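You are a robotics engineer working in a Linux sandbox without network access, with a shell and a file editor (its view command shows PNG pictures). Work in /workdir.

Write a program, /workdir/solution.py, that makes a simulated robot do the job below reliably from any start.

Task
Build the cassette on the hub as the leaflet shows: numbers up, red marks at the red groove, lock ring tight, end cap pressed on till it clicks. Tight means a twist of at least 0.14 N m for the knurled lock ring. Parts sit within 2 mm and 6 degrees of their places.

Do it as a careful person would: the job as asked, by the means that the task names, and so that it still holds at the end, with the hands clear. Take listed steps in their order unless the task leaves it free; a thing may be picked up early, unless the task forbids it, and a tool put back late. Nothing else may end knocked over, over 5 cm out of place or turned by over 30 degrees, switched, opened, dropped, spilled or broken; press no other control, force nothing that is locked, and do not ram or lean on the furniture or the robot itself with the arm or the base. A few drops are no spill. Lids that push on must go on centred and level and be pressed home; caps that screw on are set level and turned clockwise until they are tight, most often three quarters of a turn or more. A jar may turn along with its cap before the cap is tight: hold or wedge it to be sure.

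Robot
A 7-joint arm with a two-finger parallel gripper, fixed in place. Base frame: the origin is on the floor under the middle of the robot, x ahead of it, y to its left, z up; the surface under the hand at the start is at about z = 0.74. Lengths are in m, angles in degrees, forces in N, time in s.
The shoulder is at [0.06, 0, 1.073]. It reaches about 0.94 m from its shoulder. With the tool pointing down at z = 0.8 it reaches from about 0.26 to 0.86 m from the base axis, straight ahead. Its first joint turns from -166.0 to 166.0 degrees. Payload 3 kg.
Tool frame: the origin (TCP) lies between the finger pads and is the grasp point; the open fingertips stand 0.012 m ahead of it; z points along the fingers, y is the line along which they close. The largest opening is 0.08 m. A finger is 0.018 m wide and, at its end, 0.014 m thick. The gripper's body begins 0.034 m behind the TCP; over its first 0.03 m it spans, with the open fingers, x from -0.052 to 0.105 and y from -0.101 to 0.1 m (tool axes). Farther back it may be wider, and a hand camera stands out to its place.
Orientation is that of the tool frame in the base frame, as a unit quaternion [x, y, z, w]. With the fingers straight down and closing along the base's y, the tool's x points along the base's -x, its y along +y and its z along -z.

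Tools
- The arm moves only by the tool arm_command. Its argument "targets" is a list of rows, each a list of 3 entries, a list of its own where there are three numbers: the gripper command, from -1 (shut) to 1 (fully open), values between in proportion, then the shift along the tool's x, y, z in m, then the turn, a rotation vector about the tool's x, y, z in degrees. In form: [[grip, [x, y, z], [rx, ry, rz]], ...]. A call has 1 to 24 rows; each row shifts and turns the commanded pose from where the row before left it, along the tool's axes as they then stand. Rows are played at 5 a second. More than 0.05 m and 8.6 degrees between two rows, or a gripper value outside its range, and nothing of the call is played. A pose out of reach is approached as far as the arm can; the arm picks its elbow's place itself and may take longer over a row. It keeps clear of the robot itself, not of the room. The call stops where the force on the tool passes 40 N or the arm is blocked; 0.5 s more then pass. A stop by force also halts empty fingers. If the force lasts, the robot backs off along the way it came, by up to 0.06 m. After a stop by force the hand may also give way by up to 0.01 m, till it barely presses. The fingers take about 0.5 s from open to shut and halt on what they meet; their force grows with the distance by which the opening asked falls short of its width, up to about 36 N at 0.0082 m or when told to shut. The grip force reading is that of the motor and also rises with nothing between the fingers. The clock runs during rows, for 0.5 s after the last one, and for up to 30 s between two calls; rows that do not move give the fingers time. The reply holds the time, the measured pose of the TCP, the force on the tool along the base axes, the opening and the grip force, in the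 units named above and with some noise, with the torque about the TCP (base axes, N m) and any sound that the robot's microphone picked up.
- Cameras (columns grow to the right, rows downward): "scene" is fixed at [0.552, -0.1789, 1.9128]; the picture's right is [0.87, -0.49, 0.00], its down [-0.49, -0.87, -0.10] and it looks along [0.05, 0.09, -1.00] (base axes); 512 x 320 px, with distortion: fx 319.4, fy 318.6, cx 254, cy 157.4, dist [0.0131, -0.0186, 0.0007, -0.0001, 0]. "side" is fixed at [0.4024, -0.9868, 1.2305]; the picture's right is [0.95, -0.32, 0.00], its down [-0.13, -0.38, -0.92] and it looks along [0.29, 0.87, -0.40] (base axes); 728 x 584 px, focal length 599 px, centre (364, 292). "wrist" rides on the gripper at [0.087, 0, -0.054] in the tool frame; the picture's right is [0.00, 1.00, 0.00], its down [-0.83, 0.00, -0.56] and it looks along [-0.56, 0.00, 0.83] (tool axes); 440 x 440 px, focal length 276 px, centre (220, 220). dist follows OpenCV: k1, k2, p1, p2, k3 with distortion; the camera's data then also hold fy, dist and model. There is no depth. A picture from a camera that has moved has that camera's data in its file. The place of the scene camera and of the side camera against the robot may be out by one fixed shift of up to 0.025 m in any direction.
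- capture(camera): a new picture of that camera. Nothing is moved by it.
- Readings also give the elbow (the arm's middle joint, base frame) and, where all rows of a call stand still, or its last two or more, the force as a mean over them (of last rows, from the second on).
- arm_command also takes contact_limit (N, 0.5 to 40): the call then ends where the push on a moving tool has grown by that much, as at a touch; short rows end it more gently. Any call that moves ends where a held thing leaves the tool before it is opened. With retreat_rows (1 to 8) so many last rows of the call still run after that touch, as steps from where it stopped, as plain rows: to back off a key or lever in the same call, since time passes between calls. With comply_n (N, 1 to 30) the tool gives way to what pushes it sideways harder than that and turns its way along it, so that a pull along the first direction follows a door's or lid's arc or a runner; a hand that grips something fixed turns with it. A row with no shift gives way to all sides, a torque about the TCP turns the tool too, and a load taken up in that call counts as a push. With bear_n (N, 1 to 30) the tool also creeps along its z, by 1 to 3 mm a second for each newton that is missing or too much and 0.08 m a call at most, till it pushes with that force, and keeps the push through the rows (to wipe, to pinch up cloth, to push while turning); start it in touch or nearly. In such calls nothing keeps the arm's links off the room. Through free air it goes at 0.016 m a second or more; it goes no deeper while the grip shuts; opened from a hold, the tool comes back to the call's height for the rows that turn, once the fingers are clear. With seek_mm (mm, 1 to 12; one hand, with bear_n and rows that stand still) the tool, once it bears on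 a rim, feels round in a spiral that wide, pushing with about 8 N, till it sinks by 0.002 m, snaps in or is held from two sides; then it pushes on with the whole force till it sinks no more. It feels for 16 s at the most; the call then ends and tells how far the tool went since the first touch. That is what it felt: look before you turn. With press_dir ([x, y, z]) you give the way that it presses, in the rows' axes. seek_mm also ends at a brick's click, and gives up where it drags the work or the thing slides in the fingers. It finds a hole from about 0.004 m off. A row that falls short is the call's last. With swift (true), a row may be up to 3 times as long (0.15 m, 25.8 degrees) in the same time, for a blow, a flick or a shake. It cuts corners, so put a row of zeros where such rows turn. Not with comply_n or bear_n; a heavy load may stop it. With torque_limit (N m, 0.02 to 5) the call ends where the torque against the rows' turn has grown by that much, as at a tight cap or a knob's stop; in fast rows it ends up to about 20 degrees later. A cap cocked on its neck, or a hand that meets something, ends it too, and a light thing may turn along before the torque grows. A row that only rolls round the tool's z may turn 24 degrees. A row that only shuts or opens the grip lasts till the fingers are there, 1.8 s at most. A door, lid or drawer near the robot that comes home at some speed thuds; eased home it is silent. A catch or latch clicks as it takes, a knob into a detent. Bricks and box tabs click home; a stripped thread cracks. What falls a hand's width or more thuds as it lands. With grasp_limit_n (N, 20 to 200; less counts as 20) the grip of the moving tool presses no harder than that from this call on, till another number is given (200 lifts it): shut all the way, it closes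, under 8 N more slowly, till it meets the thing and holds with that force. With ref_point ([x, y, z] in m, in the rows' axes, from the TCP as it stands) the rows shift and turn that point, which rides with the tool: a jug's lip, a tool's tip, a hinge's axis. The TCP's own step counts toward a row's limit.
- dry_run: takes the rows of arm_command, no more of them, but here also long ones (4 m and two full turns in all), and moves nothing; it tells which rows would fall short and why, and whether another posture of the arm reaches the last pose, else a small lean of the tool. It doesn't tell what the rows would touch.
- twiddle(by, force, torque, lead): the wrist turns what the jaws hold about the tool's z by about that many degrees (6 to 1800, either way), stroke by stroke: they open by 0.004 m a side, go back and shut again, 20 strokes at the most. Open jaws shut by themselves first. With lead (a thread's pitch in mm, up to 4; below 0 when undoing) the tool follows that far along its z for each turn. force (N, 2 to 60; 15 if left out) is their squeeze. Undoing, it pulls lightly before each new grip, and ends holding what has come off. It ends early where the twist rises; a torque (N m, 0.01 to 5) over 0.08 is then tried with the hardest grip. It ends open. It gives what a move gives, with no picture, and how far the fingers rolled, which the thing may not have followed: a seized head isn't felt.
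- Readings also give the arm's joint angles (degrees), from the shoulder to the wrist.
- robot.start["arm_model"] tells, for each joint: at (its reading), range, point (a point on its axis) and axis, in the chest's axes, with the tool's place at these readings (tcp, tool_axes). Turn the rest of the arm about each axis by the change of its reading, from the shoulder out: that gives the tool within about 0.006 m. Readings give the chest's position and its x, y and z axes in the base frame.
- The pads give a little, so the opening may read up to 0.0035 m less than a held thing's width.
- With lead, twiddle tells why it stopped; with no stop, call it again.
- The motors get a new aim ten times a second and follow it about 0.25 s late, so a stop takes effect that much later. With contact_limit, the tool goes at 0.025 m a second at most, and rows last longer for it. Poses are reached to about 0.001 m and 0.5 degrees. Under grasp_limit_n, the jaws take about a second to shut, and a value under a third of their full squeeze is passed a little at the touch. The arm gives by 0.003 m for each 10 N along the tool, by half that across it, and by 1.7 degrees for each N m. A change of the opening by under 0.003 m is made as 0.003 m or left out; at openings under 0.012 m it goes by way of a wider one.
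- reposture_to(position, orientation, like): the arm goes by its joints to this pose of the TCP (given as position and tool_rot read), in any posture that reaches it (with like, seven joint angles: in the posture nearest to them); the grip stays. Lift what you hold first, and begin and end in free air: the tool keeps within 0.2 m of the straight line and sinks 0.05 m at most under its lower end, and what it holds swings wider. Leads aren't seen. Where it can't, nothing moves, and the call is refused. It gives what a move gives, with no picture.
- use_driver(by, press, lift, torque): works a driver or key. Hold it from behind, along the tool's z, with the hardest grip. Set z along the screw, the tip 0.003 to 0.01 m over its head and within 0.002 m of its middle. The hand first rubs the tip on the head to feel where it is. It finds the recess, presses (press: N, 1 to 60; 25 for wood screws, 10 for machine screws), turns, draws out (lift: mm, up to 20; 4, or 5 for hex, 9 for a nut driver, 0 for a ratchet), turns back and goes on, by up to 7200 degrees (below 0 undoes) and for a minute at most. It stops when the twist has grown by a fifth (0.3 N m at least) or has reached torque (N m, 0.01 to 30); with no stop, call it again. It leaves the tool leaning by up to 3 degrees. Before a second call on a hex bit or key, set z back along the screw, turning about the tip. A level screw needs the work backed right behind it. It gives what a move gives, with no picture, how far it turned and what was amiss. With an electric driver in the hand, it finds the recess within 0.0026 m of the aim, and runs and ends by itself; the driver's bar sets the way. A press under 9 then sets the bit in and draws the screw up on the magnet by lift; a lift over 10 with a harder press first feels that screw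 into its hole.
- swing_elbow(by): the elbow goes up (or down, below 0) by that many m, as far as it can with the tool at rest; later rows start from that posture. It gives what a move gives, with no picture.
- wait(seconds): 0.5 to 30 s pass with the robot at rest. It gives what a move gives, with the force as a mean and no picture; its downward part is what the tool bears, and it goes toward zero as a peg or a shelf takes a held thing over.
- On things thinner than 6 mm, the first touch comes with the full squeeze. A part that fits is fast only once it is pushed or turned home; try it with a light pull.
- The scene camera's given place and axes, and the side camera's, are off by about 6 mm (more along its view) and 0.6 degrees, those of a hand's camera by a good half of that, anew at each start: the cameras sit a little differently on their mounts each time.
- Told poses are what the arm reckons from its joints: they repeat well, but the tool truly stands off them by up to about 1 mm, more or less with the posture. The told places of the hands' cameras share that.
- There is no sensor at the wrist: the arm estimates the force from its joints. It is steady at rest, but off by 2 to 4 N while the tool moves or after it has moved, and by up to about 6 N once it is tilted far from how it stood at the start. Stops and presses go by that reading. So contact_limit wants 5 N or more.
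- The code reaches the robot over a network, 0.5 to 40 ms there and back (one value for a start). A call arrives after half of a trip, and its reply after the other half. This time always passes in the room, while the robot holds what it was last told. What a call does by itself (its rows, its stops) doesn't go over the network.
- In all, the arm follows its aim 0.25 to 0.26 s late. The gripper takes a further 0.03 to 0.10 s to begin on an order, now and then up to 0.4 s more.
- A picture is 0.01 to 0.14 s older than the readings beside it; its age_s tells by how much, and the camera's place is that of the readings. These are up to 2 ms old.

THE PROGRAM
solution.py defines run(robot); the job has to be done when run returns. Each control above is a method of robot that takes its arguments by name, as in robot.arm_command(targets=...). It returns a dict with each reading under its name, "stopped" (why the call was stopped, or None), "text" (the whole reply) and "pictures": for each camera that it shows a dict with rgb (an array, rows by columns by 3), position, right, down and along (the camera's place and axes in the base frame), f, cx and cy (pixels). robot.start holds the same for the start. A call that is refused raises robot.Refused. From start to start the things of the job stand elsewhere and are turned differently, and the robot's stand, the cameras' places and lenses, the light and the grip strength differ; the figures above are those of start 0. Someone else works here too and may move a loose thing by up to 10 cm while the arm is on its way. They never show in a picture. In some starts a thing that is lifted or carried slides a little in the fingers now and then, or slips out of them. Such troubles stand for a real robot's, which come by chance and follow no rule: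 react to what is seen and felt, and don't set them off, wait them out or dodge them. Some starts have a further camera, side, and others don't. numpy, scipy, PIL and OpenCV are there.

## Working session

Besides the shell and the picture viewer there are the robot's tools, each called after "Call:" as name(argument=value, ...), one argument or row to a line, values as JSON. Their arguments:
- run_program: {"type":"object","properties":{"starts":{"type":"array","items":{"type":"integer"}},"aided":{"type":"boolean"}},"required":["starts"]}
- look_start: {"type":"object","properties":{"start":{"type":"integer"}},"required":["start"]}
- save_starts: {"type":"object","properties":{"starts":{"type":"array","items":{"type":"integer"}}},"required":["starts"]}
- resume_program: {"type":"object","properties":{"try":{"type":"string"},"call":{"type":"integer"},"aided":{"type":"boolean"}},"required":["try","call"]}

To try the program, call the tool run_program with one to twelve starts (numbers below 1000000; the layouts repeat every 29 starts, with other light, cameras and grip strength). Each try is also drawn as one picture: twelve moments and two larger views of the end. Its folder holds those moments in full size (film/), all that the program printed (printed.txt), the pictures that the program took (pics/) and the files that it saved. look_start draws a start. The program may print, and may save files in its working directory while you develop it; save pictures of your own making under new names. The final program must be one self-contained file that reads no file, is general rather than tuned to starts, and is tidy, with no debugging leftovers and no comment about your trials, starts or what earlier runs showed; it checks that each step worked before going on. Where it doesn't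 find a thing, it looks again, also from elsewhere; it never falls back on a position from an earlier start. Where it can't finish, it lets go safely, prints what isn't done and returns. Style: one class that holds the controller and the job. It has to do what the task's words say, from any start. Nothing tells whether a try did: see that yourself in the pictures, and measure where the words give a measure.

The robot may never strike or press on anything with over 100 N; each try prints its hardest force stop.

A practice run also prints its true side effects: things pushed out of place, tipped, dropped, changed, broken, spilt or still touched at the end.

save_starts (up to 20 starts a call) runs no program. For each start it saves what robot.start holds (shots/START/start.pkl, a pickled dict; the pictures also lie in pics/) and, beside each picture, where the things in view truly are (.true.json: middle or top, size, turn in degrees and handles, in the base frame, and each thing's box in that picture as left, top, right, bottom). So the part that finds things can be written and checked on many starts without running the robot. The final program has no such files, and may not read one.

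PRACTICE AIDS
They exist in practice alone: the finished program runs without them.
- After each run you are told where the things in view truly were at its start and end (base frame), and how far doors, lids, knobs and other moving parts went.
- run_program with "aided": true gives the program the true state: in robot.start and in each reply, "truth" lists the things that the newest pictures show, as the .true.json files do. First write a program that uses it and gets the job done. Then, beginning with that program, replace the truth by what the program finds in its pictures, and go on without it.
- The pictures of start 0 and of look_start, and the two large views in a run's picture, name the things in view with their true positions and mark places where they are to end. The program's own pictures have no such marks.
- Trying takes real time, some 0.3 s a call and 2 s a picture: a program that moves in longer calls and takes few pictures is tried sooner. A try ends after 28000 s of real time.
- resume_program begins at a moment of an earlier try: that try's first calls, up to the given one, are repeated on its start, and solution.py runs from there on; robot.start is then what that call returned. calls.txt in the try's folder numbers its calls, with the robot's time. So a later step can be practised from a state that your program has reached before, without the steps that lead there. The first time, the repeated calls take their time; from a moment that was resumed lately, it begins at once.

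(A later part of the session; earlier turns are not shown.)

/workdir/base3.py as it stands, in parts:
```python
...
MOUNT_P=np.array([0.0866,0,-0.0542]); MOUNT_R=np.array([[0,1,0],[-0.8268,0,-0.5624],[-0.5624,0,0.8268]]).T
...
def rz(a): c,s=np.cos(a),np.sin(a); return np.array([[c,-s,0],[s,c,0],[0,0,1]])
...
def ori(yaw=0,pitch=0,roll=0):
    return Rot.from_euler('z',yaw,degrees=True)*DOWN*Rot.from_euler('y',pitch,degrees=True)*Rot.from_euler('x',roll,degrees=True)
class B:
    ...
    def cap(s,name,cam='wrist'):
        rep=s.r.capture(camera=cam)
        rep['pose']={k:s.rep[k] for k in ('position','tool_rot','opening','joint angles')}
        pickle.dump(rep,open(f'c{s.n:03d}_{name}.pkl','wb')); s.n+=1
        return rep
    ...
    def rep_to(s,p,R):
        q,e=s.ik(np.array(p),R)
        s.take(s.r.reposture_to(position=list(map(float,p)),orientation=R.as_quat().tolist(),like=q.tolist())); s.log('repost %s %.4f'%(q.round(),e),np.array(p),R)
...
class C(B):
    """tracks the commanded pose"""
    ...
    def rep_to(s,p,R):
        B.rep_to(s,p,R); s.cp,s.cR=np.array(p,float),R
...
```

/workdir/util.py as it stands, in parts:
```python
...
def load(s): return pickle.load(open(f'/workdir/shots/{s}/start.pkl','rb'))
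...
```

View /workdir/tmp/s.png

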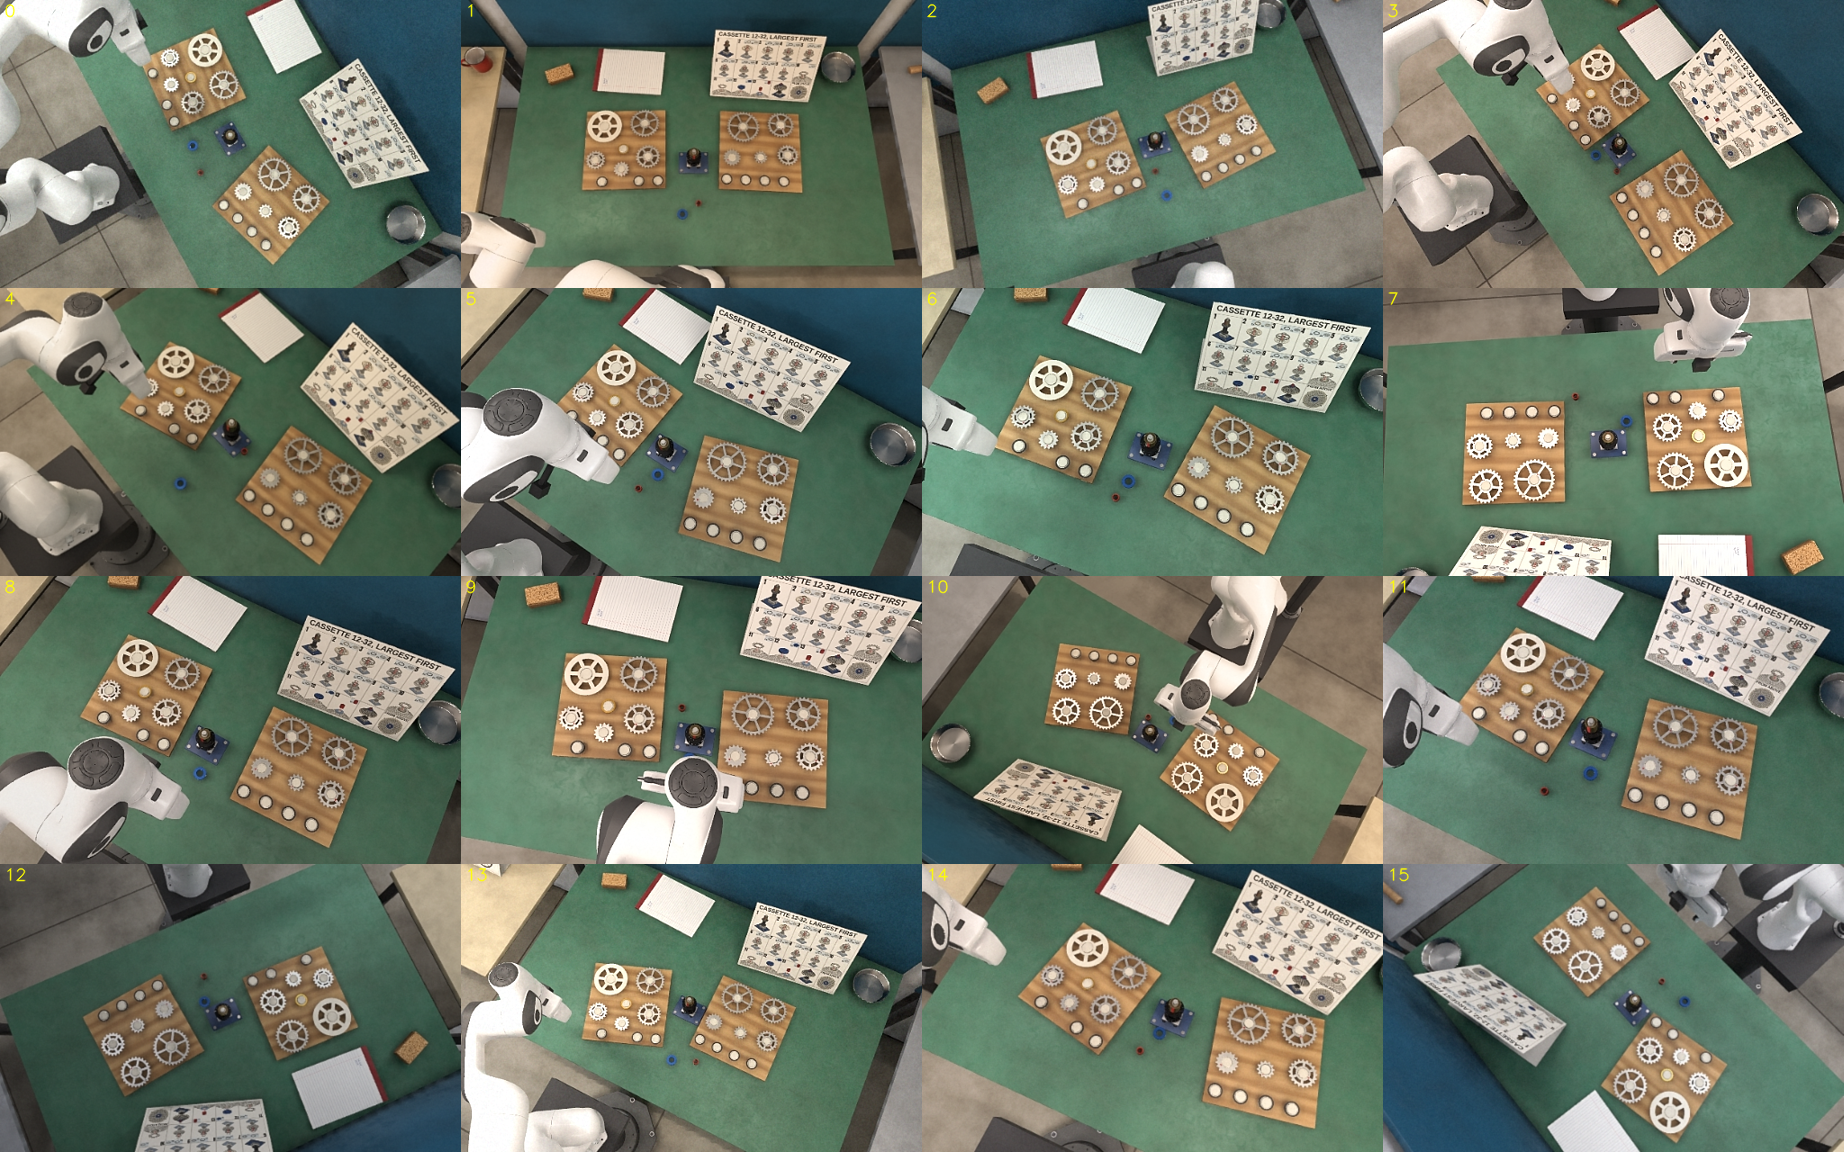

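```bash
cd /workdir; head -c 700 shots/0/pics/*scene*.true.json; python -c "
from util import *
import json,glob
for s in range(29):
    d=load(s); f=sorted(glob.glob(f'shots/{s}/pics/*.true.json')); 
    t=json.load(open([x for x in f if 'scene' in x][0]))
    t=[v for v in t.values() if isinstance(v,list)][0]
    print(s,d['position'],d['tool_rot'],d['chest position'],set(x['centre'][2] for x in t),len(d['pictures']),np.round(d['pictures']['scene']['position'],2),d['pictures']['scene']['rgb'].shape)
print(load(0)['arm_model']); print([k for k in load(0)])
"

```

```text
{"time_s": 0.0, "things": [{"name": "spoke guard", "centre": [0.693, 0.269, 0.765], "size": [0.141, 0.141, 0.002], "yaw": -95.0, "tilt": 0, "foot_top_z": [0.764, 0.766], "box": [209, 37, 247, 74]}, {"name": "gold shim", "centre": [0.586, 0.198, 0.765], "size": [0.042, 0.043, 0.002], "yaw": -95.0, "tilt": 0, "foot_top_z": [0.764, 0.766], "box": [206, 80, 218, 92]}, {"name": "thirty-two tooth sprocket", "centre": [0.681, -0.313, 0.765], "size": [0.134, 0.134, 0.002], "yaw": -108.0, "tilt": 0, "foot_top_z": [0.764, 0.766], "box": [286, 175, 323, 213]}, {"name": "black spacer", "centre": [0.439, 0.071, 0.765], "size": [0.042, 0.043, 0.002], "yaw": -95.0, "tilt": 0, "foot_top_z": [0.764, 0.766], 0 [0.4873, 0.2361, 1.1591] [0.0, 1.0, 0.0, 0.0] [-0.0001, 0.0001, 1.073] {0.765} 3 [ 0.55 -0.18  1.91] (320, 512, 3)
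1 [0.257, 0.4974, 1.1691] [0.0, 1.0, 0.0, 0.0] [0.0, 0.0, 1.073] {0.765} 3 [0.15 0.02 2.28] (320, 512, 3)
2 [0.2294, 0.4653, 1.1173] [-0.001, 1.0, 0.0, 0.0] [0.0002, 0.0001, 1.073] {0.765} 3 [0.36 0.09 1.96] (320, 512, 3)
3 [0.5264, 0.0259, 1.163] [-0.001, 1.0, 0.0, 0.001] [-0.0, -0.0, 1.0731] {0.765} 3 [ 0.45 -0.36  1.87] (320, 512, 3)
4 [0.4265, 0.0728, 1.0913] [0.0, 1.0, 0.0, 0.0] [-0.0001, -0.0, 1.073] {0.765} 3 [ 0.33 -0.43  1.87] (320, 512, 3)
5 [0.4422, -0.1203, 1.161] [0.001, 1.0, 0.0, -0.001] [-0.0001, 0.0002, 1.0731] {0.765} 3 [ 0.43 -0.39  1.84] (320, 512, 3)
6 [0.404, 0.1342, 1.1707] [0.0, 1.0, 0.0, 0.0] [-0.0001, -0.0001, 1.073] {0.765} 3 [ 0.32 -0.3   1.9 ] (320, 512, 3)
7 [0.4975, 0.2207, 1.0976] [-0.001, 1.0, -0.001, 0.001] [0.0001, 0.0, 1.0729] {0.765} 3 [0.8  0.   1.93] (320, 512, 3)
8 [0.3947, -0.0504, 1.1704] [0.001, 1.0, 0.0, 0.0] [0.0001, -0.0002, 1.0731] {0.765} 3 [ 0.39 -0.23  1.92] (320, 512, 3)
9 [0.4343, -0.0192, 1.1001] [0.0, 1.0, 0.0, 0.0] [-0.0, -0.0001, 1.073] {0.765} 3 [ 0.41 -0.03  1.92] (320, 512, 3)
10 [0.5393, 0.036, 1.0924] [0.0, 1.0, 0.0, 0.0] [0.0, -0.0001, 1.073] {0.765} 3 [0.79 0.07 2.25] (320, 512, 3)
11 [0.5054, 0.2362, 1.0954] [0.0, 1.0, 0.0, 0.0] [0.0, 0.0, 1.073] {0.765} 3 [ 0.42 -0.18  1.84] (320, 512, 3)
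12 [0.3173, 0.4612, 1.0946] [0.001, 1.0, 0.0, -0.001] [-0.0002, -0.0001, 1.0729] {0.765} 3 [ 0.71 -0.12  2.  ] (320, 512, 3)
13 [0.3586, 0.1996, 1.1493] [-0.002, 1.0, 0.0, 0.0] [0.0, -0.0001, 1.073] {0.765} 3 [ 0.25 -0.36  2.3 ] (320, 512, 3)
14 [0.4891, 0.2685, 1.1787] [0.0, 1.0, 0.0, 0.0] [-0.0002, -0.0001, 1.0729] {0.765} 3 [ 0.31 -0.24  1.87] (320, 512, 3)
15 [0.494, -0.2188, 1.1808] [0.0, 1.0, 0.0, 0.0] [0.0001, -0.0, 1.073] {0.765} 3 [ 0.92 -0.02  1.93] (320, 512, 3)
16 [0.3773, 0.1332, 1.1418] [0.0, 1.0, 0.0, 0.0] [0.0002, 0.0001, 1.073] {0.765} 3 [ 0.37 -0.3   1.89] (320, 512, 3)
17 [0.3583, 0.2003, 1.1344] [0.0, 1.0, 0.001, 0.0] [0.0, -0.0001, 1.0732] {0.765} 3 [0.78 0.02 1.91] (320, 512, 3)
18 [0.4042, 0.0724, 1.1059] [0.0, 1.0, 0.0, 0.0] [-0.0001, 0.0, 1.0731] {0.765} 3 [0.59 0.03 1.96] (320, 512, 3)
19 [0.5234, 0.1713, 1.1775] [0.001, 1.0, 0.0, 0.0] [-0.0, -0.0001, 1.0731] {0.765} 3 [ 0.67 -0.2   1.88] (320, 512, 3)
20 [0.2943, 0.4768, 1.1187] [0.0, 1.0, 0.001, 0.0] [0.0001, 0.0, 1.0731] {0.765} 3 [ 0.34 -0.37  1.9 ] (320, 512, 3)
21 [0.3515, 0.3408, 1.1058] [0.0, 1.0, 0.0, 0.0] [0.0002, -0.0001, 1.0729] {0.765} 3 [0.4  0.25 1.93] (320, 512, 3)
22 [0.3269, 0.226, 1.1815] [0.0, 1.0, -0.001, 0.0] [-0.0, -0.0001, 1.073] {0.765} 3 [ 0.34 -0.08  1.89] (320, 512, 3)
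23 [0.5114, -0.0179, 1.0864] [0.002, 1.0, 0.0, 0.0] [-0.0001, 0.0001, 1.073] {0.765} 3 [0.19 0.29 2.16] (320, 512, 3)
24 [0.3307, 0.2272, 1.1459] [0.0, 1.0, 0.001, 0.0] [-0.0, -0.0001, 1.073] {0.765} 3 [0.32 0.2  1.84] (320, 512, 3)
25 [0.4281, -0.2484, 1.1323] [0.004, 1.0, 0.002, 0.0] [0.0, -0.0, 1.073] {0.765} 3 [0.43 0.13 1.83] (320, 512, 3)
26 [0.3498, 0.4372, 1.0901] [0.0, 1.0, 0.0, 0.0] [-0.0, -0.0001, 1.073] {0.765} 3 [ 0.75 -0.1   1.97] (320, 512, 3)
27 [0.5268, 0.0626, 1.1446] [0.001, 1.0, 0.0, 0.0] [0.0001, -0.0001, 1.0729] {0.765} 3 [ 0.43 -0.33  1.86] (320, 512, 3)
28 [0.2793, 0.4311, 1.1777] [0.0, 1.0, 0.0, 0.0] [-0.0, 0.0001, 1.073] {0.765} 3 [ 0.27 -0.11  1.94] (320, 512, 3)
{'at': [27.92, -13.07, 0.92, 120.07, 0.19, 72.97, 28.8], 'range': [[-164.0, 164.0], [-99.0, 99.0], [-164.0, 164.0], [6.0, 174.0], [-164.0, 164.0], [-33.0, 179.0], [-209.0, 119.0]], 'point': [[0.06, 0.0, 0.0], [0.06, 0.0, 0.0], [-0.0031, -0.0335, 0.3078], [0.0673, 0.0053, 0.3265], [0.4102, 0.1938, 0.2931], [0.4102, 0.1938, 0.2931], [0.4874, 0.2361, 0.1861]], 'axis': [[0.0, 0.0, 1.0], [-0.4682, 0.8836, 0.0], [-0.1998, -0.1059, 0.9741], [-0.4819, 0.8762, -0.0036], [0.8384, 0.4599, -0.2925], [-0.4811, 0.8767, -0.0004], [0.0006, -0.0002, -1.0]], 'slides': [False, False, False, False, False, False, False], 'tcp': [0.4875, 0.2361, 0.0861], 'tool_axes': [[-1.0, 0.0007, -0.0006], [0.0007, 1.0, -0.0002], [0.0006, -0.0002, -1.0]]}
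['stopped', 'text', 'clock', 'position', 'tool_rot', 'ft_force', 'ft_torque', 'opening', 'finger_force', 'joint angles', 'elbow', 'chest position', 'chest axes', 'pictures', 'arm_model']
```

```bash
cd /workdir; cat base3.py > solution.py; cat >> solution.py <<'EOF'
def run(robot):
    b=C(robot)
    for az in (28,-8,-42):
        t=rz(np.radians(az))@[0.57,0,0]+[0.06,0,0.76]
        R=ori(az,18); cam=t-R.apply([-0.5624,0,0.8268])*0.42
        b.rep_to(cam-R.apply(MOUNT_P),R); b.cap('survey')
EOF
```

```text
(no output)
```

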